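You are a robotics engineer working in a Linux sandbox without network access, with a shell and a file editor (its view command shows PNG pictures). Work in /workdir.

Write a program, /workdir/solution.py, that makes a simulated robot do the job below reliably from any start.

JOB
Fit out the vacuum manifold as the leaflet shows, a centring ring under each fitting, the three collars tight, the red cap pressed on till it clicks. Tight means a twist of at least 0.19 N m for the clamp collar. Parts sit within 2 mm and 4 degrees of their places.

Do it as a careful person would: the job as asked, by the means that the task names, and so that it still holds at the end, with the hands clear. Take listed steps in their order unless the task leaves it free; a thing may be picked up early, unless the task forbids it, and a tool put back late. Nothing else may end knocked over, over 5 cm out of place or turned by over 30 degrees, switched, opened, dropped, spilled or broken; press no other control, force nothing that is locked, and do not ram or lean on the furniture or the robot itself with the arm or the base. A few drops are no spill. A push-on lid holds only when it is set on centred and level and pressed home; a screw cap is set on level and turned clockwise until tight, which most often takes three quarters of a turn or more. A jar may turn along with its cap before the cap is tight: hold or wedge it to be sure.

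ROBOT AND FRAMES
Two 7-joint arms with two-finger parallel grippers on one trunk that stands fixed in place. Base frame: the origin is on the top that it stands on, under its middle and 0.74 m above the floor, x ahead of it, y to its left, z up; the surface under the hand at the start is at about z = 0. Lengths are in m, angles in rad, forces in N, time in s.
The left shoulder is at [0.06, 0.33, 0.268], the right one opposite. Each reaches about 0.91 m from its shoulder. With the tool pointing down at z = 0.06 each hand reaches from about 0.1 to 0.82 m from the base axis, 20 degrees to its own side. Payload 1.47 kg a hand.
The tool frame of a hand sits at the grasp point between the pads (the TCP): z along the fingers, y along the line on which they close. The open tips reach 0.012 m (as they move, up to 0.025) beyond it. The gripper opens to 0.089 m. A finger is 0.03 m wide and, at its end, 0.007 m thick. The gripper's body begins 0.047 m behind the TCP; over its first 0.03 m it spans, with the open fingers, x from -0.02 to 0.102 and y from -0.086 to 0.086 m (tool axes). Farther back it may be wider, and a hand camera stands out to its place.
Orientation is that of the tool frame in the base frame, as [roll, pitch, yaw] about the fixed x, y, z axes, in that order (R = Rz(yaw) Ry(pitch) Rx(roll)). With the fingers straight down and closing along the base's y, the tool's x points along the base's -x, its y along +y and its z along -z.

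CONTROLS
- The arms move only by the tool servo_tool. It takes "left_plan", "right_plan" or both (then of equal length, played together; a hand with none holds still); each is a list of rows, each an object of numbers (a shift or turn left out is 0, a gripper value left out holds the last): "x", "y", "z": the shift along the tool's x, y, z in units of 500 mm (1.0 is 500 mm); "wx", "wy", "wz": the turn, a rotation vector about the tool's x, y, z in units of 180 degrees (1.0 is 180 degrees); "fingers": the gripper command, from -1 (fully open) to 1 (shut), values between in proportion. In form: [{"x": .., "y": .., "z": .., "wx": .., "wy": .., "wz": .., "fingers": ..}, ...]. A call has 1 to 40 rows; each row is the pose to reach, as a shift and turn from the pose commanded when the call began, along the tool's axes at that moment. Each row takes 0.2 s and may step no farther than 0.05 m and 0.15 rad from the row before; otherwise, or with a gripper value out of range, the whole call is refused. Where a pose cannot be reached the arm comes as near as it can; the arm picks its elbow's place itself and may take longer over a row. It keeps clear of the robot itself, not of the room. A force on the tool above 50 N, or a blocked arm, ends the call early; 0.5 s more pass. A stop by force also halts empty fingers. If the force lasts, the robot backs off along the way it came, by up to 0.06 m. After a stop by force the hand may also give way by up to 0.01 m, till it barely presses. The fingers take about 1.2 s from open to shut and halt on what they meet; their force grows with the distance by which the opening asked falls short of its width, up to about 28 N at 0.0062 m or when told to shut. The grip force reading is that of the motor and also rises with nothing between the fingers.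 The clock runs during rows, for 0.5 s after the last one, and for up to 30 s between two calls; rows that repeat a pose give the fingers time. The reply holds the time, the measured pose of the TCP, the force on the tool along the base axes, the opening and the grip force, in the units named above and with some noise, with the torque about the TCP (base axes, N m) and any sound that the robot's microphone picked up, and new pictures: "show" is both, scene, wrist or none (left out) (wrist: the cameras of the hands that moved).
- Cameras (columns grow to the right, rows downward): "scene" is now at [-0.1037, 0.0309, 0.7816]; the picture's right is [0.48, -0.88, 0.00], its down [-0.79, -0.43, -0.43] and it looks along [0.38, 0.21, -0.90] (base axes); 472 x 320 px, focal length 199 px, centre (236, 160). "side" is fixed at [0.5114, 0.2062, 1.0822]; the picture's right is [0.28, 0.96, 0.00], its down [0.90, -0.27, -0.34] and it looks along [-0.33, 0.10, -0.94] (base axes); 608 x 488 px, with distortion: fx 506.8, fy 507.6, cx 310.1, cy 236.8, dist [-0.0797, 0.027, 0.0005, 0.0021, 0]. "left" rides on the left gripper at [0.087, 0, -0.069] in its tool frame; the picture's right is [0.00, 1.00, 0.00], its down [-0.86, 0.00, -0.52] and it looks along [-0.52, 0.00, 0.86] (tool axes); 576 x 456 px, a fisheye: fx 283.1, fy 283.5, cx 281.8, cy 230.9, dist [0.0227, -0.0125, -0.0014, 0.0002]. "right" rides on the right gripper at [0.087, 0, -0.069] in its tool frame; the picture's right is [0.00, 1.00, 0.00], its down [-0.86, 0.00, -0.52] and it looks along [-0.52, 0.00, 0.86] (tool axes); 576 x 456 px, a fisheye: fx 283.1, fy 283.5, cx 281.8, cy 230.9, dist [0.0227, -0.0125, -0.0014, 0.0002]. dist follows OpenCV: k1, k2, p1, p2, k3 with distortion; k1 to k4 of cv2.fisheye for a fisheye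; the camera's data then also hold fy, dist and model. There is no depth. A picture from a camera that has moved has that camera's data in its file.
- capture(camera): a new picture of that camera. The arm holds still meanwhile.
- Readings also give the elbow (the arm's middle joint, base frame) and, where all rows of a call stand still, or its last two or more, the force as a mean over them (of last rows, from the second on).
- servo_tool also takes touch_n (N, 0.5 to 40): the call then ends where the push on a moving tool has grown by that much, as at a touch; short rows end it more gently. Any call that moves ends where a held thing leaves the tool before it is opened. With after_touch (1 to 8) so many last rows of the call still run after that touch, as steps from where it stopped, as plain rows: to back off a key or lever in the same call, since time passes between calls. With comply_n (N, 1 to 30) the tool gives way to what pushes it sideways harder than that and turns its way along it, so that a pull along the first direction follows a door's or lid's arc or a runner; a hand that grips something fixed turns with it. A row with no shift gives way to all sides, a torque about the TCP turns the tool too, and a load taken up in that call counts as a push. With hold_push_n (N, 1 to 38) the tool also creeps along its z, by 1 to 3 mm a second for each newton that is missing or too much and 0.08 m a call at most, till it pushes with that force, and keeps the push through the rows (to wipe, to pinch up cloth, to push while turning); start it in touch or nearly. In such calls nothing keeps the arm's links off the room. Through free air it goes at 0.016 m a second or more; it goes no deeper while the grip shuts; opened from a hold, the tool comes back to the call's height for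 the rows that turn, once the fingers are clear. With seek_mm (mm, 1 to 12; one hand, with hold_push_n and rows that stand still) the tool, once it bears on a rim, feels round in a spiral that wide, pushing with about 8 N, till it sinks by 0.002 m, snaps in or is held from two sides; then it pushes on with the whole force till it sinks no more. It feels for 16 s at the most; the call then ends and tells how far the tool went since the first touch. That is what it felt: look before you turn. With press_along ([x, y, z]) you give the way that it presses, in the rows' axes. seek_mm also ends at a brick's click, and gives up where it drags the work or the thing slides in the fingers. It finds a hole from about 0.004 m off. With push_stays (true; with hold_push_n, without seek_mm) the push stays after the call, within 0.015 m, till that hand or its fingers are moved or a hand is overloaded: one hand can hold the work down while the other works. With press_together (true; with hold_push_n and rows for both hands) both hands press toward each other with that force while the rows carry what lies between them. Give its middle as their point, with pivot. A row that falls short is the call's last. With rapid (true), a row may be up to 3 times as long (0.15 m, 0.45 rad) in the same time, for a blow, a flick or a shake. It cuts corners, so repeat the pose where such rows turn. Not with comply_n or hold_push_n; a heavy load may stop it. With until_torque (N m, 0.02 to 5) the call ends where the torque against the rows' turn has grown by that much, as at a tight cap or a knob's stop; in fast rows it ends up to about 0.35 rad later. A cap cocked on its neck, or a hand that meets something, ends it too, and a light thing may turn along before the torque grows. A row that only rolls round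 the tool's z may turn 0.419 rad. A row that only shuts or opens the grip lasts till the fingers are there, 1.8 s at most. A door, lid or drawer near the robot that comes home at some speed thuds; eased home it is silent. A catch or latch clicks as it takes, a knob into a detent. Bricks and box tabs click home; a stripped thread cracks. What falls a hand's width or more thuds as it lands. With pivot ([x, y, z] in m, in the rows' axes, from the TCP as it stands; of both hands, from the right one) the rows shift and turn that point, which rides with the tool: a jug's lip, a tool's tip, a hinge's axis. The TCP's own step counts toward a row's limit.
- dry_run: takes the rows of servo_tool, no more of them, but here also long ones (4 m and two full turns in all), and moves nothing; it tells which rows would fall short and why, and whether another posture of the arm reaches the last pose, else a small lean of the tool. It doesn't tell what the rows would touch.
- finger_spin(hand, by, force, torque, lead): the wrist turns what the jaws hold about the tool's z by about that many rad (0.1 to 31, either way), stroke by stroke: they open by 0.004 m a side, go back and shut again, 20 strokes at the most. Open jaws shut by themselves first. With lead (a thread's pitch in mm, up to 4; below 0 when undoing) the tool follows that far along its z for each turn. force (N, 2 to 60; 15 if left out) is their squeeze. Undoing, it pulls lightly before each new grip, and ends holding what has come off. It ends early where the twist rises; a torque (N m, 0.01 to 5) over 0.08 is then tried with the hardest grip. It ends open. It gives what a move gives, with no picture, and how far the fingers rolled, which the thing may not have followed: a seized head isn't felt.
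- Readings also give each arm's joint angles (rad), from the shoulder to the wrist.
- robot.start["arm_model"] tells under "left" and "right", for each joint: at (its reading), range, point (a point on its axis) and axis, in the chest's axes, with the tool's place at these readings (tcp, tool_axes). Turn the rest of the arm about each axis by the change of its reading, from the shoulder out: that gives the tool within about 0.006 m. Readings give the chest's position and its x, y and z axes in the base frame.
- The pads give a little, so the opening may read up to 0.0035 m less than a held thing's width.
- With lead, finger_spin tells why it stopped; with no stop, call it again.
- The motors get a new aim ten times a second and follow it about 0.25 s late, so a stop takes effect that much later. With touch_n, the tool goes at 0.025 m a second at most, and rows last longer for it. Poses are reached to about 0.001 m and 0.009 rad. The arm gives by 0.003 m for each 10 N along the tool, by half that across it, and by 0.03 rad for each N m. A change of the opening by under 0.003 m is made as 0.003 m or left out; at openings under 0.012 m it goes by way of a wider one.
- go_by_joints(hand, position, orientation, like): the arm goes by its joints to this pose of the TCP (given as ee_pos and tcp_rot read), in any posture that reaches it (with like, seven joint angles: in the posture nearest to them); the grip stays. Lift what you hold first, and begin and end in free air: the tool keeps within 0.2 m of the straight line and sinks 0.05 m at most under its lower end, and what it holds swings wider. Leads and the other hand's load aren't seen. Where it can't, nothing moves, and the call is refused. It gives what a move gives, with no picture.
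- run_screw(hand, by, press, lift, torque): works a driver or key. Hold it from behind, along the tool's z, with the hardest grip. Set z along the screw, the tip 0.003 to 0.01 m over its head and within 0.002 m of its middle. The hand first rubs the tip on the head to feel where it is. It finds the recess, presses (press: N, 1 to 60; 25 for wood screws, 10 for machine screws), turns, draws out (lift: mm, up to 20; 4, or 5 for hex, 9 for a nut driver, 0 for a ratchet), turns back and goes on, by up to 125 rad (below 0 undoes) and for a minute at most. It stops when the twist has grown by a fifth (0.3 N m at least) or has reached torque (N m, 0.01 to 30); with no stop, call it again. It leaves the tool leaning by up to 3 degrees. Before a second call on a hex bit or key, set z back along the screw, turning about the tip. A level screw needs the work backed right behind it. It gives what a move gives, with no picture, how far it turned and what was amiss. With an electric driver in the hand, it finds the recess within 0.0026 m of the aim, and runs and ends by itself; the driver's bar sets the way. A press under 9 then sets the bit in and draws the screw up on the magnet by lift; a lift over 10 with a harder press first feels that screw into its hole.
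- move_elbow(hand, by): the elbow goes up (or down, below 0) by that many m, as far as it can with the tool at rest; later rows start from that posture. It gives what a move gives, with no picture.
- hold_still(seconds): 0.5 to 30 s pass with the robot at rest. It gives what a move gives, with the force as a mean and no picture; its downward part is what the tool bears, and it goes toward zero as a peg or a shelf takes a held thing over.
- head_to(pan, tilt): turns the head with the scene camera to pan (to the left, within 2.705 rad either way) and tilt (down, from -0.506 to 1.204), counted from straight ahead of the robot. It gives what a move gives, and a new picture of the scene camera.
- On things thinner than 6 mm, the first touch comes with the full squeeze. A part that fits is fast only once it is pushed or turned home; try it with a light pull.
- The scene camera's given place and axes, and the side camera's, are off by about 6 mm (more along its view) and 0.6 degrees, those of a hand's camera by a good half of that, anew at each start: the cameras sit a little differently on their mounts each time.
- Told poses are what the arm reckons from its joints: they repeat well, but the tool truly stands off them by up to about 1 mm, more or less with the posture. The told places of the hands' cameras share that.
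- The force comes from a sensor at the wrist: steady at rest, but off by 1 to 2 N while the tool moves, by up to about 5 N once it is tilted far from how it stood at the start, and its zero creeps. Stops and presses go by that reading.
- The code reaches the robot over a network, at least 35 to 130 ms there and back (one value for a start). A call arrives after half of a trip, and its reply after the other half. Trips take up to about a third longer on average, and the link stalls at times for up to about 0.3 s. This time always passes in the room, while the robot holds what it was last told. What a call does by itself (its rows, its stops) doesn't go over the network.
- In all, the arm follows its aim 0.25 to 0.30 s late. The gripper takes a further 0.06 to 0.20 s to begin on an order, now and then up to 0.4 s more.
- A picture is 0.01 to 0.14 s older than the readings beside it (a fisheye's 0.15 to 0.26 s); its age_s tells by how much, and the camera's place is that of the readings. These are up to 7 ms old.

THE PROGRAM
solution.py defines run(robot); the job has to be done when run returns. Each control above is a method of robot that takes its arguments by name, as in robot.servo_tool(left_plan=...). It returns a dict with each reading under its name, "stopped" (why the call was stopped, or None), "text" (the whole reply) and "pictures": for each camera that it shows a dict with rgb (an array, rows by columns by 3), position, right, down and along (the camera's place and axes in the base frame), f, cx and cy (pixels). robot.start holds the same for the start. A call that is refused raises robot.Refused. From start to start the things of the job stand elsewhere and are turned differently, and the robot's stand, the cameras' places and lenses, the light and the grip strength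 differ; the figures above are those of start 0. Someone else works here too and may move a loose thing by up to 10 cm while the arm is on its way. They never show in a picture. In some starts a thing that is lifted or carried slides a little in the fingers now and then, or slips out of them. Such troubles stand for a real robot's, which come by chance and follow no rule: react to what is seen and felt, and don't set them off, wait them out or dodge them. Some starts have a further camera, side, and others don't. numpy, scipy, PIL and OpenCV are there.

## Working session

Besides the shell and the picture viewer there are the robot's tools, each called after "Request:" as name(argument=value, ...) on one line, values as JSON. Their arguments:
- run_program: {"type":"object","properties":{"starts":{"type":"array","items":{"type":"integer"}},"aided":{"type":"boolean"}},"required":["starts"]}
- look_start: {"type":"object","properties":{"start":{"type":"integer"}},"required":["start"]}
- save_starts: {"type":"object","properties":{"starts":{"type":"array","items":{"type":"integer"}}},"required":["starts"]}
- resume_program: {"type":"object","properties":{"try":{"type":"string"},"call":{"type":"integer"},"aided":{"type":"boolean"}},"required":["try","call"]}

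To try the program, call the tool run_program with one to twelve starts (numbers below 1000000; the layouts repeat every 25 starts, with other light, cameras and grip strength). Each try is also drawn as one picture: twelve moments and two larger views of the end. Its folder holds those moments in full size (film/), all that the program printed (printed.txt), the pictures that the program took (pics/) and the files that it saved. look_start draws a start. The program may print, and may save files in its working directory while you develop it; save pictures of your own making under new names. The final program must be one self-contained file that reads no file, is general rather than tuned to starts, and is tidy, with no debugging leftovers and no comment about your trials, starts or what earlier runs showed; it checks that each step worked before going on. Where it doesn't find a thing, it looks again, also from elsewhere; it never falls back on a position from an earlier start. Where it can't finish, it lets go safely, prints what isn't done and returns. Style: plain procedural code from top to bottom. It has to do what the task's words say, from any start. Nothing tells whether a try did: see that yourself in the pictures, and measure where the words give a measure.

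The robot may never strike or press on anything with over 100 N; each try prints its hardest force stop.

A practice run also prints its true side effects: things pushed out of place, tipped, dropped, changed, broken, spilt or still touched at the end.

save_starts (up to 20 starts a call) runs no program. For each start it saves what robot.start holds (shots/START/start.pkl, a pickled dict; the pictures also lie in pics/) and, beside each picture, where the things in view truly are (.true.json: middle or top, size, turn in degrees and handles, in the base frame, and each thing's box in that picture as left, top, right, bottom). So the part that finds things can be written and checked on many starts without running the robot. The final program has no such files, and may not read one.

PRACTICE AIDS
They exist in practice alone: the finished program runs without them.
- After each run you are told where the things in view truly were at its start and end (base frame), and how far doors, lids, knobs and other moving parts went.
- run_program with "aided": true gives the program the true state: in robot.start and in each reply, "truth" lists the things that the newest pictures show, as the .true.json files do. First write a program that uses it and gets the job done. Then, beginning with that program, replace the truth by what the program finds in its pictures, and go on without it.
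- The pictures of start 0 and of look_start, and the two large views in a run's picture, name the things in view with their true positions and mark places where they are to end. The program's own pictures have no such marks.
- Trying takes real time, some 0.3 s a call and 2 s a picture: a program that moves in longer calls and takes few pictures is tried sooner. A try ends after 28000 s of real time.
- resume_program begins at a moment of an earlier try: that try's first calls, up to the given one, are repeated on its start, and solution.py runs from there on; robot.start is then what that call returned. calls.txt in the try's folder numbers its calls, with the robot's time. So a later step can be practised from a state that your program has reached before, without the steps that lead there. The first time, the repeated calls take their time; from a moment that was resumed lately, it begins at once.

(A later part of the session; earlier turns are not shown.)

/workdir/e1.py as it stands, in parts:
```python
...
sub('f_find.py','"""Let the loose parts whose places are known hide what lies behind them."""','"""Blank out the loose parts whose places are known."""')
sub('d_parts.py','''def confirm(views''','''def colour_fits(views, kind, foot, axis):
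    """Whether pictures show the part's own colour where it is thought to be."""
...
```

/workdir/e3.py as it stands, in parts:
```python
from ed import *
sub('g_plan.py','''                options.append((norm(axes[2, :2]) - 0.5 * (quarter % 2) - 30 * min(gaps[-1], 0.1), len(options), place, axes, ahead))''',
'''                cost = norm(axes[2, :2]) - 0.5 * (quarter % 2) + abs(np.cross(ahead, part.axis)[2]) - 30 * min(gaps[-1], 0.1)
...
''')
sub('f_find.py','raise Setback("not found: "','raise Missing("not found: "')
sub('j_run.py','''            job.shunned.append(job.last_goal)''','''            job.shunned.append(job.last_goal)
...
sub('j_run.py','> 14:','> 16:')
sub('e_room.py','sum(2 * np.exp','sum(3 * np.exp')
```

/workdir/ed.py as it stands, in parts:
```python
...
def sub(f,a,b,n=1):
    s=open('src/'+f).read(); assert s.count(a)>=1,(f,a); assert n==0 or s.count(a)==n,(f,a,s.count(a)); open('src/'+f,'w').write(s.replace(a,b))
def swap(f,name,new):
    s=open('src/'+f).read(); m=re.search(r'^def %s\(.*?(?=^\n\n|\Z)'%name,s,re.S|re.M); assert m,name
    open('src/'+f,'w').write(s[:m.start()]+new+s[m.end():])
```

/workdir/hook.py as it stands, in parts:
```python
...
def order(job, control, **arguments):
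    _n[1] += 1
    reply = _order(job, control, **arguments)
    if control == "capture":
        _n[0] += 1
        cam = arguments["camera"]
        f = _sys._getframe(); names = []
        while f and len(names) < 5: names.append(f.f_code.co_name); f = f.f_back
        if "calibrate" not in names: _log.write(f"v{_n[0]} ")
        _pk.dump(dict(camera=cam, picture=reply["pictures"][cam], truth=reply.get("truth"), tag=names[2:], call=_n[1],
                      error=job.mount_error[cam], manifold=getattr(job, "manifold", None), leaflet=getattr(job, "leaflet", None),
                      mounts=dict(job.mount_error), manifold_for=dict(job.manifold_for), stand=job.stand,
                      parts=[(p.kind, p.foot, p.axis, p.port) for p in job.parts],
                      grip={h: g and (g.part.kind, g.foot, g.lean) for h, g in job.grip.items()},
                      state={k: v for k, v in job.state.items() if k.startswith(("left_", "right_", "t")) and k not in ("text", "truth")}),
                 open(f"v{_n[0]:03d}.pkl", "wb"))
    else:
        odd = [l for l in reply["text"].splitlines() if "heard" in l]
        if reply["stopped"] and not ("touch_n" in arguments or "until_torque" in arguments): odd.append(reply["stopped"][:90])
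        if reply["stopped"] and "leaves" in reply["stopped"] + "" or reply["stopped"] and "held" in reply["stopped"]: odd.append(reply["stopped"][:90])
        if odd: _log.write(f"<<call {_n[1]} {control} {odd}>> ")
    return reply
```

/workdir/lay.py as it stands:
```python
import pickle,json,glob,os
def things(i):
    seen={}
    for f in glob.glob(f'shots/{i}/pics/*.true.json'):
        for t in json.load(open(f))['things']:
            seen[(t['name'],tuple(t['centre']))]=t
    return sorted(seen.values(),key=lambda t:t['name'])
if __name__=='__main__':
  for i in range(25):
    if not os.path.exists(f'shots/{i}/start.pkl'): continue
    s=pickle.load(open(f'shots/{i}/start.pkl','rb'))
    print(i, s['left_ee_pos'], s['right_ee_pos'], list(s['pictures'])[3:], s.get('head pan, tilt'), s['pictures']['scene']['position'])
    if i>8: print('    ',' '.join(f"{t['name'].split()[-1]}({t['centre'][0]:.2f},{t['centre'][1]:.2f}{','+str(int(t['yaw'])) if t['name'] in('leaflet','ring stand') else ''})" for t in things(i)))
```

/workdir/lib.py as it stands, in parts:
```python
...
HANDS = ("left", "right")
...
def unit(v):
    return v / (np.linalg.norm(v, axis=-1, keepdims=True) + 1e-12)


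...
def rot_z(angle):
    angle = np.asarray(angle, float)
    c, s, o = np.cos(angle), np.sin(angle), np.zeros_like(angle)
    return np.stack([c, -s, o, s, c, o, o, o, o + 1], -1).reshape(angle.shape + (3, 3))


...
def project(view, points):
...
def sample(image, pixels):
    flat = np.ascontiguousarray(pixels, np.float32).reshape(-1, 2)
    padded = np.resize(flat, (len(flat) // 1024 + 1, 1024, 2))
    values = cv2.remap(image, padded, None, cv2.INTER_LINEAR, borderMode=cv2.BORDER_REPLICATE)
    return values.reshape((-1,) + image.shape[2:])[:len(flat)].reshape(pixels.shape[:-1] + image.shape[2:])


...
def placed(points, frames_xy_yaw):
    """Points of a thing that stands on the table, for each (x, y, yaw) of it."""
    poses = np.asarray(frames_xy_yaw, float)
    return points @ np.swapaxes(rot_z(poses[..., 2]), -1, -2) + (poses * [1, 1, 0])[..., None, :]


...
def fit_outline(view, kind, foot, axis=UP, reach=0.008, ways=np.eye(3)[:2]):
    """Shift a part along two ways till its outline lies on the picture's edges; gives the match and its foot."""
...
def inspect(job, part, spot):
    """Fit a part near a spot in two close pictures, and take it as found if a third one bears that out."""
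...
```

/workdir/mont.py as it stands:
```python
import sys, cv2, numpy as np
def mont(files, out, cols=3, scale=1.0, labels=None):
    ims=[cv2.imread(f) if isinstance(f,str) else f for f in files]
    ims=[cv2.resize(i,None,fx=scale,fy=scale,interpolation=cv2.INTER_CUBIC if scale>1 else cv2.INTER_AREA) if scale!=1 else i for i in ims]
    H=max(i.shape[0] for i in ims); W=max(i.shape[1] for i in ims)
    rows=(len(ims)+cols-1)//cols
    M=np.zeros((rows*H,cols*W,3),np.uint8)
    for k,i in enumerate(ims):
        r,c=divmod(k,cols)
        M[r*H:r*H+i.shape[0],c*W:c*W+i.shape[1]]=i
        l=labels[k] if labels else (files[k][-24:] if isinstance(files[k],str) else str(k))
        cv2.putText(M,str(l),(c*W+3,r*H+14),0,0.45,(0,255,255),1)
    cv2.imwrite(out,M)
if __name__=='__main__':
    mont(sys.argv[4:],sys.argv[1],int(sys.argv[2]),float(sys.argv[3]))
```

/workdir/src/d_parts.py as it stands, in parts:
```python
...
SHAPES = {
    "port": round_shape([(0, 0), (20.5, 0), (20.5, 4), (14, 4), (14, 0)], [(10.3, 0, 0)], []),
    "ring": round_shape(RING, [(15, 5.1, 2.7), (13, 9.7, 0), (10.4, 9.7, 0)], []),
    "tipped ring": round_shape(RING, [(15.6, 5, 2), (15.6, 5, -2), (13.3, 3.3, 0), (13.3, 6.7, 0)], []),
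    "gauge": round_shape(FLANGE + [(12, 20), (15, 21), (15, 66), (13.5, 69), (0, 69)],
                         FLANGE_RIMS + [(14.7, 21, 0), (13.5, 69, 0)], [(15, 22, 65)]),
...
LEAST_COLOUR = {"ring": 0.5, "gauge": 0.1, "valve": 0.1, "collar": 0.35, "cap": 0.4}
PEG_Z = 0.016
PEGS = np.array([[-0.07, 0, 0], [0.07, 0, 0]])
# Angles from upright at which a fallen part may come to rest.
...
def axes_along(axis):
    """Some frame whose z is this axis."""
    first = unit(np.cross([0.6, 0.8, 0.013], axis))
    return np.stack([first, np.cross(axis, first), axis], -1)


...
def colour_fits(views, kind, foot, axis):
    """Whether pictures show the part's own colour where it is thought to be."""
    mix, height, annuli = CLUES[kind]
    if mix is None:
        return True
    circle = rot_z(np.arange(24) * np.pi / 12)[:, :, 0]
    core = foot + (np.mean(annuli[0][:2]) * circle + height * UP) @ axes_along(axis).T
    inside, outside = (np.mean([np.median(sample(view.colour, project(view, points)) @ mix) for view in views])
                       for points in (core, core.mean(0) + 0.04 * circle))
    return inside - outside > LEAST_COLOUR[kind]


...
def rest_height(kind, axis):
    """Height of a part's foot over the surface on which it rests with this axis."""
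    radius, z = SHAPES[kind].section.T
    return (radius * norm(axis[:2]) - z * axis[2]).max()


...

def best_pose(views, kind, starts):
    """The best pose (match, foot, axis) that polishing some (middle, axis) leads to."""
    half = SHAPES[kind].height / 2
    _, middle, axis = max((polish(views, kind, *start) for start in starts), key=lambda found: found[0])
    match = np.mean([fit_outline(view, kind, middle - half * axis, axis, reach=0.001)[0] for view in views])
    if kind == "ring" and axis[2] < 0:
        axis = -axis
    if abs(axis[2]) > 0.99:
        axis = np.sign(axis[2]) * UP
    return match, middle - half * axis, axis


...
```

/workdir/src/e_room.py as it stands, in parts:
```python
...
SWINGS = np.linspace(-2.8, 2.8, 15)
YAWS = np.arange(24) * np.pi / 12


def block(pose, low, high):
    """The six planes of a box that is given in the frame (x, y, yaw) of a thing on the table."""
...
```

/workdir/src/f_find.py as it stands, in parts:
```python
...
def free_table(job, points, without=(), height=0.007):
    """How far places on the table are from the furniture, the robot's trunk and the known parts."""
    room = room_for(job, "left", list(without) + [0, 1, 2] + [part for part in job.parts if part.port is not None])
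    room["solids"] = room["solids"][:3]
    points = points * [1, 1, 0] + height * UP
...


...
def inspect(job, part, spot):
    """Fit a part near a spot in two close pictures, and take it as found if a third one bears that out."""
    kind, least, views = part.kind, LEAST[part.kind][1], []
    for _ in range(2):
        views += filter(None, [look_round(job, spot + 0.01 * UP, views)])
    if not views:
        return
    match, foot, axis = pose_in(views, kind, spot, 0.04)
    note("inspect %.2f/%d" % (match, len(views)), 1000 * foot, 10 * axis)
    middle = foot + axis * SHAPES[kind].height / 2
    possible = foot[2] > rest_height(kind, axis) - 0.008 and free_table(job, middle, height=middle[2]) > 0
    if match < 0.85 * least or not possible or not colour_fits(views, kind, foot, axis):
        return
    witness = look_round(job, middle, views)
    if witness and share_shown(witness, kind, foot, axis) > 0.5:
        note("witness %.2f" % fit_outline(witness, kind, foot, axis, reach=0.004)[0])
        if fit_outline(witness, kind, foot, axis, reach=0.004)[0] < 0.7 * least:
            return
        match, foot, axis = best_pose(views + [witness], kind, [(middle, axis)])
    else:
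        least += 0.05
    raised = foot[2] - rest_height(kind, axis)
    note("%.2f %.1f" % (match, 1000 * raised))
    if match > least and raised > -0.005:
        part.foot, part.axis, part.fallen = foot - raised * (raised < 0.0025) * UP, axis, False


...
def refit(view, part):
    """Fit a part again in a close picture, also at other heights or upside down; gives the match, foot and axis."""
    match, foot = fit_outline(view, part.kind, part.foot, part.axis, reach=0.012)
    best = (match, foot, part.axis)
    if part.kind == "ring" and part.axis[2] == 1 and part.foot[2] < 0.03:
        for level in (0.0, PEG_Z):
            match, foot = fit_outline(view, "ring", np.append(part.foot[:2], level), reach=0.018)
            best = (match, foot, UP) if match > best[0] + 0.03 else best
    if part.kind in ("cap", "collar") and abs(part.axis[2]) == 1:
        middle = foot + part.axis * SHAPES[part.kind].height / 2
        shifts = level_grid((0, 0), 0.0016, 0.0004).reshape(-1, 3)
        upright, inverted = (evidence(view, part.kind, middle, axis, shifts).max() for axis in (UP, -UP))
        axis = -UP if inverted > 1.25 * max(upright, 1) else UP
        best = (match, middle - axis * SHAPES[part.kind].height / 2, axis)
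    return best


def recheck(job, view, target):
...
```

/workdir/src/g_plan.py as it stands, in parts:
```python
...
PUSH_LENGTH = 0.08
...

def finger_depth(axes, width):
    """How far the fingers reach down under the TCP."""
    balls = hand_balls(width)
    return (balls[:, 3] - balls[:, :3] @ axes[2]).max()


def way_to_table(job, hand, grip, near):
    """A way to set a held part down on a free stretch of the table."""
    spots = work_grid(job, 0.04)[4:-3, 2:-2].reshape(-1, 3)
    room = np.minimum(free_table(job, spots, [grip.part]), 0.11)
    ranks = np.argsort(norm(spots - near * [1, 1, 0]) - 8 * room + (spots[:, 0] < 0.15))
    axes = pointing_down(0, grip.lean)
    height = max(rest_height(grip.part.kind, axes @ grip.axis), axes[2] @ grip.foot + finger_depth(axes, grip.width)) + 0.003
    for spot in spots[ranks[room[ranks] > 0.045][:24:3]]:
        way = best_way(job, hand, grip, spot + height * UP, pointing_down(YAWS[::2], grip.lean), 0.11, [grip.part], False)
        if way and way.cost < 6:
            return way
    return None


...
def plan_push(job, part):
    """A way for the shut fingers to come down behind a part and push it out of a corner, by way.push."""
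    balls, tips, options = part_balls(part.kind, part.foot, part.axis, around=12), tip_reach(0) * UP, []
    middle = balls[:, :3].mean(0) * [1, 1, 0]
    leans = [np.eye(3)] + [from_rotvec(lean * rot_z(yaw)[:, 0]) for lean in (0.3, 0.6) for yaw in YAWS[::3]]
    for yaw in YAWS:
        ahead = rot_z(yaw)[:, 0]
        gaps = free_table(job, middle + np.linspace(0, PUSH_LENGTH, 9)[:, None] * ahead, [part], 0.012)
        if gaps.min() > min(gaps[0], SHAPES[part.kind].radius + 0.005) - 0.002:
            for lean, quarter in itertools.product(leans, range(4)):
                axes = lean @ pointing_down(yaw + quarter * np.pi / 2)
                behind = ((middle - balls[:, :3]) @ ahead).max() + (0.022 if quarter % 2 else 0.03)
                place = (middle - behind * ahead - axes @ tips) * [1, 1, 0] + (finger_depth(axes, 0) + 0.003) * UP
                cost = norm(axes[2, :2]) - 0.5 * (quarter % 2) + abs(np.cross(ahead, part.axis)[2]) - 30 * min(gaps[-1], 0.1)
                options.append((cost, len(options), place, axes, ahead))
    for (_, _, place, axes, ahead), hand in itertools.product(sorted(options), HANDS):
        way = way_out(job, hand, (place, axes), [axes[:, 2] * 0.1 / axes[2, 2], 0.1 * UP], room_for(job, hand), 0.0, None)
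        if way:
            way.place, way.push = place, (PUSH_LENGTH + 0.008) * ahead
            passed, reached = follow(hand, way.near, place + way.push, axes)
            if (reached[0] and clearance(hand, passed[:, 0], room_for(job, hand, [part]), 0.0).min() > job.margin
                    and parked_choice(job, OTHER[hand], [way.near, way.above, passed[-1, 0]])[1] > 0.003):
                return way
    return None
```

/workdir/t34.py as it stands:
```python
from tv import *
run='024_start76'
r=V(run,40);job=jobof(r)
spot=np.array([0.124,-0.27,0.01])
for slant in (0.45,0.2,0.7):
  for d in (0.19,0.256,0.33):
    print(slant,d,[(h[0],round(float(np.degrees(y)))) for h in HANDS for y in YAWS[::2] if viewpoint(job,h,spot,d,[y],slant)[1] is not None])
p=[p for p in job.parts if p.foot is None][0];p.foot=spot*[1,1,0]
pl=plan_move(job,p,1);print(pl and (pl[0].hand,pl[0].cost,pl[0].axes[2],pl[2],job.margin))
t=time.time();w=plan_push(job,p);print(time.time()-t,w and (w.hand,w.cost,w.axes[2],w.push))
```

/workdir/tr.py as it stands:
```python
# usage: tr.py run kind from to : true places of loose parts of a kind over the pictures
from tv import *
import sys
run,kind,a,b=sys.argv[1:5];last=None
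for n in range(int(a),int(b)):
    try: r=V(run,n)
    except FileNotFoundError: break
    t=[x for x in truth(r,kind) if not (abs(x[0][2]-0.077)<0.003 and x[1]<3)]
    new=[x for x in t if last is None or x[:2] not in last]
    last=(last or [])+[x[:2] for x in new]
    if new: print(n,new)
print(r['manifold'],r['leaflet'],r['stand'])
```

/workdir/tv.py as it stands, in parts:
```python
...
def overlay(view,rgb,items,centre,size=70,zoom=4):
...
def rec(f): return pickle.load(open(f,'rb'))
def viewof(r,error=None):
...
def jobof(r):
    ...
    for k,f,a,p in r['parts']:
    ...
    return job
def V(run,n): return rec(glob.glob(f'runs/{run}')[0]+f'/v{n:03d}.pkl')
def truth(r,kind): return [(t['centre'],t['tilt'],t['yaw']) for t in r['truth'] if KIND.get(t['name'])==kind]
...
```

View /workdir/v/a.png

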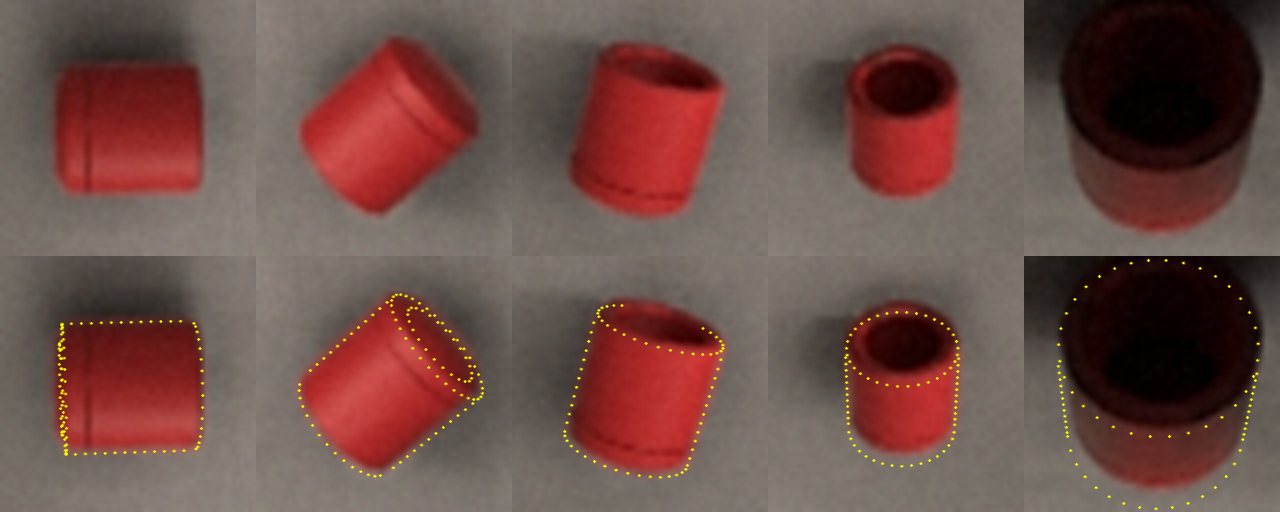

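```bash
cd /workdir && cat > e4.py <<'E'
from ed import *
sub('d_parts.py','''def best_pose(''','''def mouth_down(views, middle, axis):
    """Above 0 if the cap's mouth, which looks dark, is at the end from which this axis starts."""
    girdle = middle + 0.008 * rot_z(np.arange(12) * np.pi / 6)[:, :, 0] @ axes_along(axis).T
    vote = 0.0
    for view in views:
        facing = unit(view.place - middle) @ axis
        end = middle + np.sign(facing) * axis * SHAPES["cap"].height / 2
        darkness = np.percentile(sample(view.grey, project(view, girdle)), 80) - sample(view.grey, project(view, end))
        vote -= np.sign(facing) * np.clip(abs(facing) - 0.15, 0, 0.3) * (darkness - 0.5)
    return vote


def best_pose(''')
sub('d_parts.py','''    if kind == "ring" and axis[2] < 0:
        axis = -axis
''','''    if kind == "ring" and axis[2] < 0 or kind == "cap" and mouth_down(views, middle, axis) < 0:
        axis = -axis
''')
sub('f_find.py','''    raised = foot[2] - rest_height(kind, axis)
''','''    if kind in ("cap", "collar") and abs(axis[2]) < 0.5 and axis @ part.axis < -0.8:
        foot, axis = foot + axis * SHAPES[kind].height, -axis  # it was laid down the other way round
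    raised = foot[2] - rest_height(kind, axis)
''')
sub('g_plan.py','''def finger_depth(''','''def near_edge(job, points):
    """How far places are outside the middle of the table, where a part can roll a little without falling off."""
    x, y, _ = ((points - job.manifold * [1, 1, 0]) @ rot_z(job.manifold[2])).T
    return np.max([np.abs(x) - 0.42, -0.15 - y, y - 0.3, 0 * x], 0)


def finger_depth(''')
sub('g_plan.py','- 8 * room + (spots[:, 0] < 0.15))','- 8 * room + 5 * near_edge(job, spots) + (spots[:, 0] < 0.15))')
sub('g_plan.py','''        gaps = free_table(job, middle + np.linspace(0, PUSH_LENGTH, 9)[:, None] * ahead, [part], 0.012)
        if gaps.min() > min(gaps[0], SHAPES[part.kind].radius + 0.005) - 0.002:
''','''        track = middle + np.linspace(0, PUSH_LENGTH, 9)[:, None] * ahead
        gaps, edge = free_table(job, track, [part], 0.012), near_edge(job, track)
        if gaps.min() > min(gaps[0], SHAPES[part.kind].radius + 0.005) - 0.002 and edge[-1] < edge[0] + 0.01:
''')
s=open('hook.py').read()
s=s.replace('''        if odd: _log''','''        big = max(np.abs(reply[h + "_force"]).max() for h in HANDS)
        if big > 30 or reply["stopped"] and "50" in reply["stopped"]: odd.append("FORCE %.0f %s %s" % (big, [f.name for f in __import__("traceback").extract_stack()[-5:-2]], (reply["stopped"] or "")[:80]))
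        if odd: _log''')
open('hook.py','w').write(s)
E
python3 e4.py && python3 build.py && cat > t36.py <<'E'
from tv import *
import re
from multiprocessing import Pool
def one(d):
    out=[]
    s=open(d+'/log.txt').read()
    for m in re.finditer(r'v(\d+) (?:<<[^>]*>>; )*inspect ([\d.]+)/(\d) \[([^\]]*)\] \[([^\]]*)\]; (?:<<[^>]*>>; )*v(\d+) witness',s):
        n=int(m[1]);foot=np.array(m[4].split(),float)/1000;axis=unit(np.array(m[5].split(),float))
        rs=[rec(f'{d}/v{k:03d}.pkl') for k in (n-1,n,int(m[6]))]
        if {k for k,f,a,p in rs[1]['parts'] if f is None}!={'cap'} or float(m[2])<0.45: continue
        vs=[viewof(r) for r in rs];mid=foot+axis*0.0115
        out.append(f"{d[5:]} {n} z{axis[2]:.1f} t{[t[1] for t in truth(rs[1],'cap')]} {[round(float(mouth_down([v],mid,axis)),2) for v in vs]}")
    return out
with Pool(2) as P: o=sum(P.map(one,sorted(glob.glob('runs/02[2-5]_start*'))),[])
seen={}
for l in o:
    k=l.split()[0];seen[k]=seen.get(k,0)+1
    if seen[k]<=4: print(l)
E
export OMP_NUM_THREADS=1 OPENBLAS_NUM_THREADS=1; python3 t36.py; python3 t34.py | tail -1; python3 mc.py x 19 42 98
```

```text
022_start15 161 z0.1 t[88] [0.2, 0.09, 0.0]
022_start18 227 z-1.0 t[180] [0.08, 0.29, 0.25]
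022_start18 231 z-1.0 t[180] [0.09, 0.27, 0.24]
022_start18 237 z0.1 t[88] [0.04, -0.0, -0.05]
022_start23 114 z0.0 t[88] [0.02, 0.02, 0.06]
022_start24 158 z0.0 t[89] [0.05, -0.08, 0.0]
024_start76 25 z1.0 t[0] [0.12, 0.14, 0.14]
024_start79 156 z0.1 t[88] [-0.12, -0.03, 0.0]
024_start91 129 z0.0 t[88] [0.0, 0.01, 0.08]
024_start96 179 z-1.0 t[180] [0.22, 0.14, 0.14]
024_start96 185 z-1.0 t[] [0.15, 0.06, 0.14]
024_start96 191 z-1.0 t[] [0.15, 0.06, 0.16]
024_start96 197 z-1.0 t[180] [0.15, 0.09, 0.15]
025_start101 25 z1.0 t[0] [0.15, 0.15, 0.14]
025_start101 159 z-1.0 t[180] [0.18, 0.24, 0.1]
025_start101 163 z-1.0 t[180] [0.2, 0.29, 0.12]
025_start101 169 z0.0 t[88] [0.03, 0.33, 0.07]
025_start107 123 z-1.0 t[180] [0.16, 0.2, 0.15]
025_start107 127 z-1.0 t[180] [0.19, 0.26, 0.13]
025_start107 133 z-0.1 t[88] [0.0, 0.01, -0.03]
025_start107 142 z-0.1 t[88] [0.0, 0.02, -0.02]
025_start119 134 z-0.0 t[90] [0.0, 0.01, 0.12]
025_start119 138 z0.0 t[88] [-0.01, 0.02, 0.01]
025_start121 127 z-1.0 t[] [0.17, 0.08, 0.09]
025_start121 131 z-1.0 t[180] [0.16, 0.09, 0.15]
025_start121 137 z0.0 t[88] [0.0, 0.09, 0.02]
1.179002285003662 ('left', np.float64(1.2501864750248484), array([ 0.    ,  0.2955, -0.9553]), array([-0.0622,  0.0622,  0.    ]))
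Counter({'none+push': 3})
19 14 valve 1.7 [0.208, 0.284] 0.025 [10] none+push 2 0
42 2 collar 1.6 [0.125, 0.051] 0.019 [11] none+push 3 1
98 8 cap 1.6 [0.268, 0.123] 0.013 [12] none+push 1 2
```

```bash
cd /workdir && cat > t37.py <<'E'
from tv import *
import re
from multiprocessing import Pool
def meas(view,middle,axis):
    facing = unit(view.place - middle) @ axis
    end = middle + np.sign(facing) * axis * 0.0115
    circle=rot_z(np.arange(24) * np.pi / 12)[:, :, 0] @ axes_along(axis).T
    g=lambda P:sample(view.colour[...,0],project(view,P))
    return round(float(facing),2),round(float(np.percentile(g(middle+0.008*circle),80)-np.median(g(end+0.003*circle))),2),round(float(np.median(g(end+0.009*circle))-np.median(g(end+0.003*circle))),2)
def one(d):
    out=[];s=open(d+'/log.txt').read()
    for m in re.finditer(r'\ncap2 [^\n]*?v(\d+) hover',s):
        n=int(m[1]);r=rec(f'{d}/v{n:03d}.pkl');f,a=[(f,a) for k,f,a,p in r['parts'] if k=='cap'][0]
        v=viewof(r);mt,f=fit_outline(v,'cap',f,a,reach=0.012)
        if abs(a[2])<0.5:
            o=[meas(v,f+a*0.0115,a)]
            for k in (1,2,3):
                w=viewof(rec(f'{d}/v{n-k:03d}.pkl'));o.append(meas(w,fit_outline(w,'cap',f,a,reach=0.004)[1]+a*0.0115,a))
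            out.append((d[5:],n,*o))
        else: out.append(('up',a[2],meas(v,f+a*0.0115,a)))
    return out
with Pool(2) as P: o=sum(P.map(one,sorted(glob.glob('runs/02[1-5]_start*'))),[])
for l in [l for l in o if l[0]!='up'][:17]: print(*l)
for z in (1,-1): print(z,sorted(l[2][2] for l in o if l[0]=='up' and l[1]==z)[::2])
E
export OMP_NUM_THREADS=1 OPENBLAS_NUM_THREADS=1; python3 t37.py
```

```text
021_start14 127 (0.43, 1.36, 0.41) (-0.06, 0.22, -0.03) (0.25, 0.97, 0.09) (-0.18, 0.4, 0.01)
021_start14 132 (0.79, 0.78, -0.02) (0.4, 0.77, 0.1) (-0.4, 0.55, 0.1) (-0.24, 0.36, -0.04)
021_start19 110 (0.77, 0.29, -0.12) (0.4, 0.34, -0.04) (-0.43, 1.51, 0.68) (-0.34, 1.24, 0.54)
021_start20 126 (-0.6, 0.9, 0.24) (0.48, 0.7, 0.06) (-0.4, 0.75, 0.18) (0.56, 0.81, 0.21)
021_start20 131 (0.73, 0.85, 0.25) (-0.06, 0.29, -0.04) (-0.29, 0.48, 0.03) (0.28, 0.55, -0.0)
021_start20 136 (0.68, 0.45, -0.04) (0.45, 0.42, -0.01) (-0.26, 1.25, 0.6) (0.34, 0.45, -0.01)
022_start15 163 (0.66, 0.3, -0.04) (0.06, 0.21, -0.03) (0.3, 0.23, -0.07) (-0.41, 1.6, 0.76)
022_start18 239 (0.5, 0.83, 0.14) (0.44, 0.78, 0.15) (0.38, 0.7, 0.07) (-0.31, 0.76, 0.14)
022_start23 116 (0.65, 0.66, 0.1) (-0.27, 1.05, 0.33) (-0.22, 0.79, 0.13) (0.25, 0.48, 0.02)
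022_start24 160 (0.47, 0.89, 0.18) (0.18, 0.6, -0.04) (0.46, 0.85, 0.12) (-0.37, 0.67, 0.11)
024_start79 158 (0.64, 0.85, 0.11) (-0.03, 0.18, -0.01) (-0.31, 0.46, 0.09) (0.42, 0.87, 0.13)
024_start91 131 (0.67, 0.21, -0.09) (0.45, 0.25, -0.06) (-0.15, 0.93, 0.21) (-0.09, 0.6, 0.01)
025_start101 171 (0.66, 0.34, -0.05) (0.41, 0.38, -0.04) (-0.4, 1.71, 0.88) (0.22, 0.28, 0.01)
025_start107 135 (0.68, 1.18, 0.5) (0.31, 0.58, 0.03) (-0.35, 0.57, -0.02) (-0.08, 0.46, 0.0)
025_start107 144 (0.7, 1.16, 0.48) (0.33, 0.5, -0.05) (-0.34, 0.61, -0.01) (-0.07, 0.55, 0.0)
025_start107 153 (0.68, 1.08, 0.4) (0.3, 0.55, 0.03) (-0.35, 0.56, -0.02) (-0.1, 0.6, 0.01)
025_start107 162 (0.67, 1.1, 0.44) (0.3, 0.49, -0.06) (-0.36, 0.58, 0.0) (-0.1, 0.58, 0.01)
1 [-0.2, -0.16, -0.14, -0.14, -0.13, -0.13, -0.13, -0.12, -0.12, -0.12, -0.12, -0.11, -0.11, -0.11, -0.1, -0.1, -0.1, -0.1, -0.09, -0.08, -0.0, 1.15, 1.19]
-1 [0.61, 0.68, 0.71, 0.9, 1.23, 1.25, 1.26, 1.27, 1.27, 1.29, 1.33]
```

```bash
cd /workdir && cat > e5.py <<'E'
from ed import *
swap('d_parts.py','mouth_down','''def shows_mouth(view, foot, axis):
    """Whether the cap's dark mouth is seen at the end that is taken for its top."""
    top, circle = foot + SHAPES["cap"].height * axis, CIRCLE @ axes_along(axis).T
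    rim, hole = (np.median(sample(view.colour, project(view, top + radius * circle))[:, 0]) for radius in (0.009, 0.003))
    return unit(view.place - top) @ axis > 0.25 and rim - hole > 0.3


def turned_over(kind, foot, axis):
    return foot + SHAPES[kind].height * axis, -axis
''')
sub('d_parts.py','''kind == "cap" and mouth_down(views, middle, axis) < 0:''','''kind == "cap" and any(shows_mouth(view, middle - half * axis, axis) for view in views):''')
sub('d_parts.py','''    circle = rot_z(np.arange(24) * np.pi / 12)[:, :, 0]
    core = foot + (np.mean(annuli[0][:2]) * circle + height''','''    core = foot + (np.mean(annuli[0][:2]) * CIRCLE + height''')
sub('d_parts.py','core.mean(0) + 0.04 * circle','core.mean(0) + 0.04 * CIRCLE')
sub('d_parts.py','PEG_Z = 0.016\n','YAWS = np.arange(24) * np.pi / 12\nCIRCLE = rot_z(YAWS)[:, :, 0]\nPEG_Z = 0.016\n')
sub('e_room.py','YAWS = np.arange(24) * np.pi / 12\n','')
sub('f_find.py','''foot, axis = foot + axis * SHAPES[kind].height, -axis  # it''','''foot, axis = turned_over(kind, foot, axis)  # it''')
sub('f_find.py','''        best = (match, middle - axis * SHAPES[part.kind].height / 2, axis)
''','''        best = (match, middle - axis * SHAPES[part.kind].height / 2, axis)
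    elif part.kind == "cap" and shows_mouth(view, foot, part.axis):
        best = (match, *turned_over("cap", foot, part.axis))
''')
E
python3 e5.py; cat hook.py x4.py > tail.py; python3 build.py tail.py; python3 - <<'E'
from tv import *
for run,n in (('025_start107',135),('025_start101',171),('021_start14',127),('021_start14',132)):
    r=V(run,n);job=jobof(r);p=[p for p in job.parts if p.kind=='cap'][0];print(p.axis,refit(viewof(r),p))
E
```

```text
[-0.0038 -0.9964 -0.0843] (np.float64(0.6242025511140485), array([ 0.5648, -0.3627,  0.0103]), array([0.0038, 0.9964, 0.0843]))
[-0.5154 -0.8566  0.025 ] (np.float64(0.5767220969960875), array([ 0.4816, -0.5556,  0.0105]), array([-0.5154, -0.8566,  0.025 ]))
[ 0.988  -0.1543  0.0012] (np.float64(0.6215806775019385), array([0.4048, 0.0419, 0.0105]), array([-0.988 ,  0.1543, -0.0012]))
[-0.4883 -0.8721  0.0334] (np.float64(0.6411311727448424), array([0.3698, 0.1088, 0.0105]), array([-0.4883, -0.8721,  0.0334]))
```

Request:
run_program(starts=[132,138,126,143,145], aided=true)

```text
start 132: the program ran to its end; ended at 2033 s after 1203 calls; force stops 0; side effects: none; picture: runs/026_start132/film.png
truly, at the start (base frame, m): centring ring middle [0.129, -0.045, 0.021], turned -40.0 degrees; gauge head middle [0.102, -0.125, 0.035], turned 48.0 degrees; centring ring middle [0.183, -0.09, 0.021], turned -40.0 degrees; vent valve middle [-0.12, -0.068, 0.028], turned 74.0 degrees; centring ring middle [0.237, -0.134, 0.021], turned -40.0 degrees; hose nozzle middle [0.212, 0.022, 0.027], turned -107.0 degrees; clamp collar middle [0.242, -0.473, 0.011], turned -109.0 degrees; clamp collar middle [0.448, -0.294, 0.011], turned -62.0 degrees; clamp collar middle [0.513, -0.373, 0.011], turned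 -94.0 degrees; dust cap middle [0.449, -0.495, 0.012], turned -148.0 degrees; leaflet middle [0.56, -0.025, 0.133], turned -50.0 degrees; ring stand middle [0.183, -0.089, 0.011], turned -40.0 degrees
truly, at the end (base frame, m): centring ring middle [0.313, -0.309, 0.076], turned -59.0 degrees; gauge head middle [0.186, -0.181, 0.113], turned 48.0 degrees; centring ring middle [0.186, -0.182, 0.076], turned -12.0 degrees; vent valve middle [0.25, -0.245, 0.106], turned -56.0 degrees; centring ring middle [0.25, -0.245, 0.076], turned -45.0 degrees; hose nozzle middle [0.313, -0.31, 0.105], turned 29.0 degrees; clamp collar middle [0.186, -0.182, 0.078], turned -63.0 degrees; clamp collar middle [0.313, -0.309, 0.078], turned -80.0 degrees; clamp collar middle [0.25, -0.245, 0.078], turned -93.0 degrees; dust cap middle [0.448, -0.247, 0.012], turned 151.0 degrees
Setback: dropped on purpose.
Setback: dropped on purpose.
Setback: the gauge slipped out of the fingers.
Setback: dropped on purpose.
Setback: dropped on purpose.
Setback: dropped on purpose.
Setback: dropped on purpose.
Setback: the cap is not between the fingers.
Setback: the fingers did not get the cap.
Setback: the fingers did not get the cap.
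Setback: the fingers did not get the cap.
Setback: the cap does not go down on its seat.
Setback: the fingers did not get the cap.
Setback: the fingers did not get the cap.
Setback: the cap does not go down on its seat.
Setback: the cap slipped out of the fingers.
Giving up: too many tries with the cap.
Not done: cap on PUMP.

start 138: the program ran to its end; ended at 2067 s after 1057 calls; force stops 0; side effects: none; picture: runs/026_start138/film.png
truly, at the start (base frame, m): centring ring middle [0.465, 0.5, 0.021], turned -136.0 degrees; gauge head middle [0.584, 0.54, 0.035], turned -153.0 degrees; centring ring middle [0.414, 0.452, 0.021], turned -136.0 degrees; vent valve middle [0.231, 0.419, 0.028], turned 153.0 degrees; centring ring middle [0.364, 0.403, 0.021], turned -136.0 degrees; hose nozzle middle [0.455, 0.356, 0.027], turned 82.0 degrees; clamp collar middle [0.151, -0.089, 0.011], turned -61.0 degrees; clamp collar middle [-0.089, 0.106, 0.011], turned -78.0 degrees; clamp collar middle [0.18, 0.065, 0.011], turned -171.0 degrees; dust cap middle [0.233, 0.154, 0.012], turned 37.0 degrees; leaflet middle [0.597, 0.045, 0.133], turned -144.0 degrees; ring stand middle [0.414, 0.452, 0.011], turned -136.0 degrees
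truly, at the end (base frame, m): 
Setback: dropped on purpose.
Setback: dropped on purpose.
Setback: the valve is not between the fingers.
Setback: dropped on purpose.
Setback: dropped on purpose.
Setback: dropped on purpose.
Setback: not found: collar.
Setback: dropped on purpose.
The manifold is fitted out.

start 126: the program ran to its end; ended at 1193 s after 586 calls; force stops 0; side effects: none; picture: runs/026_start126/film.png
truly, at the start (base frame, m): centring ring middle [0.105, -0.06, 0.021], turned -11.0 degrees; gauge head middle [0.038, -0.112, 0.035], turned 68.0 degrees; centring ring middle [0.174, -0.073, 0.021], turned -11.0 degrees; vent valve middle [0.38, -0.178, 0.028], turned -41.0 degrees; centring ring middle [0.243, -0.086, 0.021], turned -11.0 degrees; hose nozzle middle [0.091, 0.072, 0.027], turned 55.0 degrees; clamp collar middle [0.533, -0.366, 0.011], turned -134.0 degrees; clamp collar middle [0.414, -0.319, 0.011], turned 156.0 degrees; clamp collar middle [0.289, -0.428, 0.011], turned -149.0 degrees; dust cap middle [0.456, -0.545, 0.012], turned 48.0 degrees; leaflet middle [0.527, -0.029, 0.133], turned -57.0 degrees; ring stand middle [0.174, -0.073, 0.011], turned -11.0 degrees
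truly, at the end (base frame, m): centring ring middle [0.249, -0.245, 0.076], turned 35.0 degrees; gauge head middle [0.042, -0.053, 0.017], turned -29.0 degrees; centring ring middle [0.313, -0.309, 0.076], turned 106.0 degrees; vent valve middle [0.38, -0.178, 0.028], turned -41.0 degrees; centring ring middle [0.186, -0.181, 0.076], turned -24.0 degrees; hose nozzle middle [0.091, 0.072, 0.027], turned 55.0 degrees; clamp collar middle [0.533, -0.366, 0.011], turned -134.0 degrees; clamp collar middle [0.414, -0.319, 0.011], turned 156.0 degrees; clamp collar middle [0.289, -0.428, 0.011], turned -149.0 degrees; dust cap middle [0.456, -0.545, 0.012], turned 48.0 degrees
Setback: dropped on purpose.
Setback: the ring slipped out of the fingers.
Setback: the gauge slipped out of the fingers.
Setback: no hand gets at the gauge.
Setback: no hand gets at the gauge.
Setback: no hand gets at the gauge.
Setback: no hand gets at the gauge.
Setback: no hand gets at the gauge.
Setback: no hand gets at the gauge.
Setback: no hand gets at the gauge.
Setback: no hand gets at the gauge.
Setback: no hand gets at the gauge.
Setback: no hand gets at the gauge.
Setback: no hand gets at the gauge.
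Setback: no hand gets at the gauge.
Setback: no hand gets at the gauge.
Setback: no hand gets at the gauge.
Setback: no hand gets at the gauge.
Giving up: too many tries with the gauge.
Not done: gauge on GAUGE, valve on VENT, nozzle on PUMP, collar on GAUGE, collar on VENT, collar on PUMP, cap on PUMP.

start 143: the program ran to its end; ended at 1585 s after 655 calls; force stops 0; side effects: none; picture: runs/026_start143/film.png
truly, at the start (base frame, m): centring ring middle [0.225, 0.45, 0.021], turned -97.0 degrees; gauge head middle [0.085, 0.0, 0.035], turned 170.0 degrees; centring ring middle [0.216, 0.381, 0.021], turned -97.0 degrees; vent valve middle [0.302, 0.185, 0.028], turned 16.0 degrees; centring ring middle [0.208, 0.311, 0.021], turned -97.0 degrees; hose nozzle middle [0.111, 0.181, 0.027], turned 162.0 degrees; clamp collar middle [0.298, -0.264, 0.011], turned -38.0 degrees; clamp collar middle [0.223, -0.138, 0.011], turned -178.0 degrees; clamp collar middle [0.205, -0.223, 0.011], turned -94.0 degrees; dust cap middle [0.278, 0.041, 0.012], turned -81.0 degrees; leaflet middle [0.496, 0.183, 0.133], turned -87.0 degrees; ring stand middle [0.216, 0.381, 0.011], turned -97.0 degrees
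truly, at the end (base frame, m): centring ring middle [0.203, 0.05, 0.076], turned -125.0 degrees; gauge head middle [0.085, 0.0, 0.035], turned 170.0 degrees; centring ring middle [0.203, 0.14, 0.076], turned 8.0 degrees; vent valve middle [0.302, 0.185, 0.028], turned 16.0 degrees; centring ring middle [0.224, 0.339, 0.013], turned -77.0 degrees; hose nozzle middle [0.111, 0.181, 0.027], turned 162.0 degrees; clamp collar middle [0.298, -0.264, 0.011], turned -38.0 degrees; clamp collar middle [0.223, -0.138, 0.011], turned -178.0 degrees; clamp collar middle [0.205, -0.223, 0.011], turned -94.0 degrees; dust cap middle [0.278, 0.041, 0.012], turned -81.0 degrees
Setback: dropped on purpose.
Setback: not found: ring.
Setback: no hand gets at the ring.
Setback: no hand gets at the ring.
Setback: no hand gets at the ring.
Setback: no hand gets at the ring.
Setback: no hand gets at the ring.
Setback: no hand gets at the ring.
Setback: no hand gets at the ring.
Setback: no hand gets at the ring.
Setback: no hand gets at the ring.
Setback: no hand gets at the ring.
Setback: no hand gets at the ring.
Setback: no hand gets at the ring.
Setback: no hand gets at the ring.
Setback: no hand gets at the ring.
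Setback: no hand gets at the ring.
Setback: no hand gets at the ring.
Giving up: too many tries with the ring.
Not done: ring on PUMP, gauge on GAUGE, valve on VENT, nozzle on PUMP, collar on GAUGE, collar on VENT, collar on PUMP, cap on PUMP.

start 145: the program ran to its end; ended at 2004 s after 1055 calls; force stops 0; side effects: none; picture: runs/026_start145/film.png
truly, at the start (base frame, m): centring ring middle [0.549, 0.378, 0.021], turned -130.0 degrees; gauge head middle [0.195, 0.294, 0.035], turned 76.0 degrees; centring ring middle [0.504, 0.325, 0.021], turned -130.0 degrees; vent valve middle [0.291, 0.415, 0.028], turned 89.0 degrees; centring ring middle [0.46, 0.271, 0.021], turned -130.0 degrees; hose nozzle middle [0.509, 0.571, 0.027], turned 118.0 degrees; clamp collar middle [0.2, -0.08, 0.011], turned -115.0 degrees; clamp collar middle [0.133, 0.187, 0.011], turned 61.0 degrees; clamp collar middle [0.385, 0.199, 0.011], turned 112.0 degrees; dust cap middle [0.141, -0.118, 0.012], turned 43.0 degrees; leaflet middle [0.513, -0.038, 0.133], turned -146.0 degrees; ring stand middle [0.504, 0.325, 0.011], turned -130.0 degrees
truly, at the end (base frame, m): centring ring middle [0.186, 0.111, 0.076], turned 169.0 degrees; gauge head middle [0.314, 0.238, 0.113], turned -163.0 degrees; centring ring middle [0.25, 0.175, 0.076], turned 168.0 degrees; vent valve middle [0.25, 0.175, 0.106], turned -44.0 degrees; centring ring middle [0.314, 0.238, 0.076], turned 99.0 degrees; hose nozzle middle [0.187, 0.111, 0.105], turned 61.0 degrees; clamp collar middle [0.25, 0.175, 0.078], turned -67.0 degrees; clamp collar middle [0.313, 0.238, 0.078], turned 115.0 degrees; clamp collar middle [0.186, 0.111, 0.078], turned 100.0 degrees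; dust cap middle [0.187, 0.111, 0.126], turned -35.0 degrees
Setback: dropped on purpose.
Setback: dropped on purpose.
Setback: dropped on purpose.
Setback: not found: valve.
Setback: dropped on purpose.
Setback: dropped on purpose.
Setback: the collar is not between the fingers.
Setback: dropped on purpose.
The manifold is fitted out.
```

```bash
cd /workdir; sq() { sed 's/<<refused[^>]*>>;//g; s/  */ /g; s/\(v[0-9]* \)\(v[0-9]* \)*\(v[0-9]* \)/\1..\3/g'; }; grep -A9 -m1 "^cap2" runs/026_start132/log.txt | sq | cut -c1-210; echo; grep -m2 -B1 "no hand" runs/026_start126/log.txt | sq | cut -c1-260; echo; grep -m2 -B1 "no hand" runs/026_start143/log.txt | sq | rev | cut -c1-170 | rev; grep -h -o "FORCE[^>]*" runs/026*/log.txt | head -5; python3 tr.py 026_start143 ring 25 110; python3 tr.py 026_start132 cap 120 250 | head -12
```

```text
cap2 r c0.8 l0.00>0.00 ; v118 hover 0.69 [0.9 0.9 0. ]; v119 near 0.69/0.69; <<call 861 servo_tool ['heard: thud']>> 
SET: dropped on purpose; v120 ..v122 inspect 0.56/2 [ 486.3 -388.8 12.2] [-9.9 1.4 -0.9]; v123 witness 0.57; 0.56 0.7; 
cap2 r c1.9 l0.25>1.15 <<stage>>; v124 hover 0.59 [-2.1 -0. 0. ]; v125 near 0.62/0.62; 
cap2 r c0.8 l0.00>0.00 ; v126 hover 0.65 [-0.4 -2. 23. ]; 
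cap2 r c2.5 l0.45>1.12 <<stage>>; v127 hover 0.64 [0.6 0.5 0. ]; v128 near 0.59/0.59; v129 ..v131 inspect 0.57/2 [ 509. -418. 11.2] [-0.6 10. -0.5]; v132 witness 0.56; 0.60 0.1; 
cap2 r c1.8 l0.45>1.12 <<stage>>; v133 hover 0.66 [0.1 0.1 0. ]; v134 near 0.01/0.11; 
SET: the cap is not between the fingers; 
cap2 r c2.0 l0.45>1.12 <<stage>>; v135 hover 0.03 [ 10.1 -12.1 0. ]; 
cap2 r c0.8 l0.00>0.00 ; v136 hover 0.32 [10.5 -1.6 0. ]; 
cap2 r c0.5 l0.00>0.00 ; v137 hover 0.30 [-6.6 -0.2 0. ]; v138 near 0.24/0.24; 

SET: the gauge slipped out of the fingers; v52 ..v54 inspect 0.42/2 [ 27.7 -84.5 20.1] [ 4.3 9. -0.9]; v55 witness 0.41; 0.42 -0.2; <<push>> False; 
SET: no hand gets at the gauge; v56 ..v58 inspect 0.38/2 [ 27.8 -85. 19. ] [ 4.1 9.1 -0.8]; v59 witness 0.33; 0.36 -0.6; <<push>> False; 
SET: no hand gets at the gauge; v60 ..v62 inspect 0.37/2 [ 28.3 -84.9 19.8] [ 4.1 9.1 -0.8]; v63 witness 0.48; 0.41 -1.1; <<push>> False; 

25 [([0.225, 0.45, 0.021], 0, -97.0), ([0.216, 0.381, 0.021], 0, -97.0), ([0.208, 0.311, 0.021], 0, -97.0)]
32 [([0.224, 0.339, 0.013], 0, -77.0)]
62 [([0.201, 0.139, 0.17], 0, 8.0)]
66 [([0.202, 0.05, 0.17], 0, -126.0)]
[ 0.2027  0.0496 -1.5679] [ 0.4097  0.1666 -1.4662] [0.2156 0.38   1.4435]
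120 [([0.475, -0.388, 0.01], 88, -97.0)]
126 [([0.504, -0.418, 0.012], 180, -180.0)]
129 [([0.507, -0.405, 0.01], 88, 0.0)]
134 [([0.5, -0.346, 0.01], 88, 2.0)]
139 [([0.501, -0.345, 0.01], 88, 1.0)]
141 [([0.502, -0.347, 0.01], 88, 2.0)]
143 [([0.503, -0.346, 0.01], 88, 2.0)]
145 [([0.314, -0.309, 0.194], 89, 15.0)]
146 [([0.314, -0.308, 0.142], 89, 15.0)]
147 [([0.42, -0.217, 0.01], 90, 0.0)]
149 [([0.421, -0.215, 0.01], 90, -1.0)]
151 [([0.422, -0.217, 0.01], 90, 1.0)]bash: rev: command not found
bash: rev: command not found
```

```bash
cd /workdir && python3 - <<'E'
from tv import *
import re
s=open('runs/026_start143/log.txt').read()
print([re.sub(' +',' ',m[0]) for m in re.finditer(r'v\d+ inspect[^;]*; v\d+ witness[^;]*;[^;]*;',s)][-1])
n=int(re.findall(r'v(\d+) inspect[^;]*; v\d+ witness',s)[-1])
ims=[]
for k in (n-1,n,n+1):
    r=V('026_start143',k);v=viewof(r);c=np.array([0.22,0.35,0.01])
    im=overlay(v,r['picture']['rgb'],[],c,size=70,zoom=3);px0=project(v,c).astype(int)
    for x in (-0.07,0,0.07):
        for rad,z in ((0.012,0.008),(0.012,0.016),(0.009,0.024)):
            for p in (project(v,placed(np.array([[x,0,z]]),r['stand'])+rad*CIRCLE)-px0+70.5)*3-.5: cv2.circle(im,tuple(np.round(p).astype(int)),0,(0,0,255),-1)
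    ims.append(im)
cv2.imwrite('v/a.png',np.hstack(ims));print([t for t in r['truth'] if 'stand' in t['name']])
E
```

```text
v126 inspect 0.70/2 [224.6 339.3 8.1] [ 0. 0. 10.]; v127 witness 0.65; 0.69 8.1;
[{'name': 'ring stand', 'centre': [0.216, 0.381, 0.011], 'size': [0.2, 0.056, 0.021], 'yaw': -97.0, 'tilt': 0, 'foot_top_z': [0.0, 0.021]}]
```

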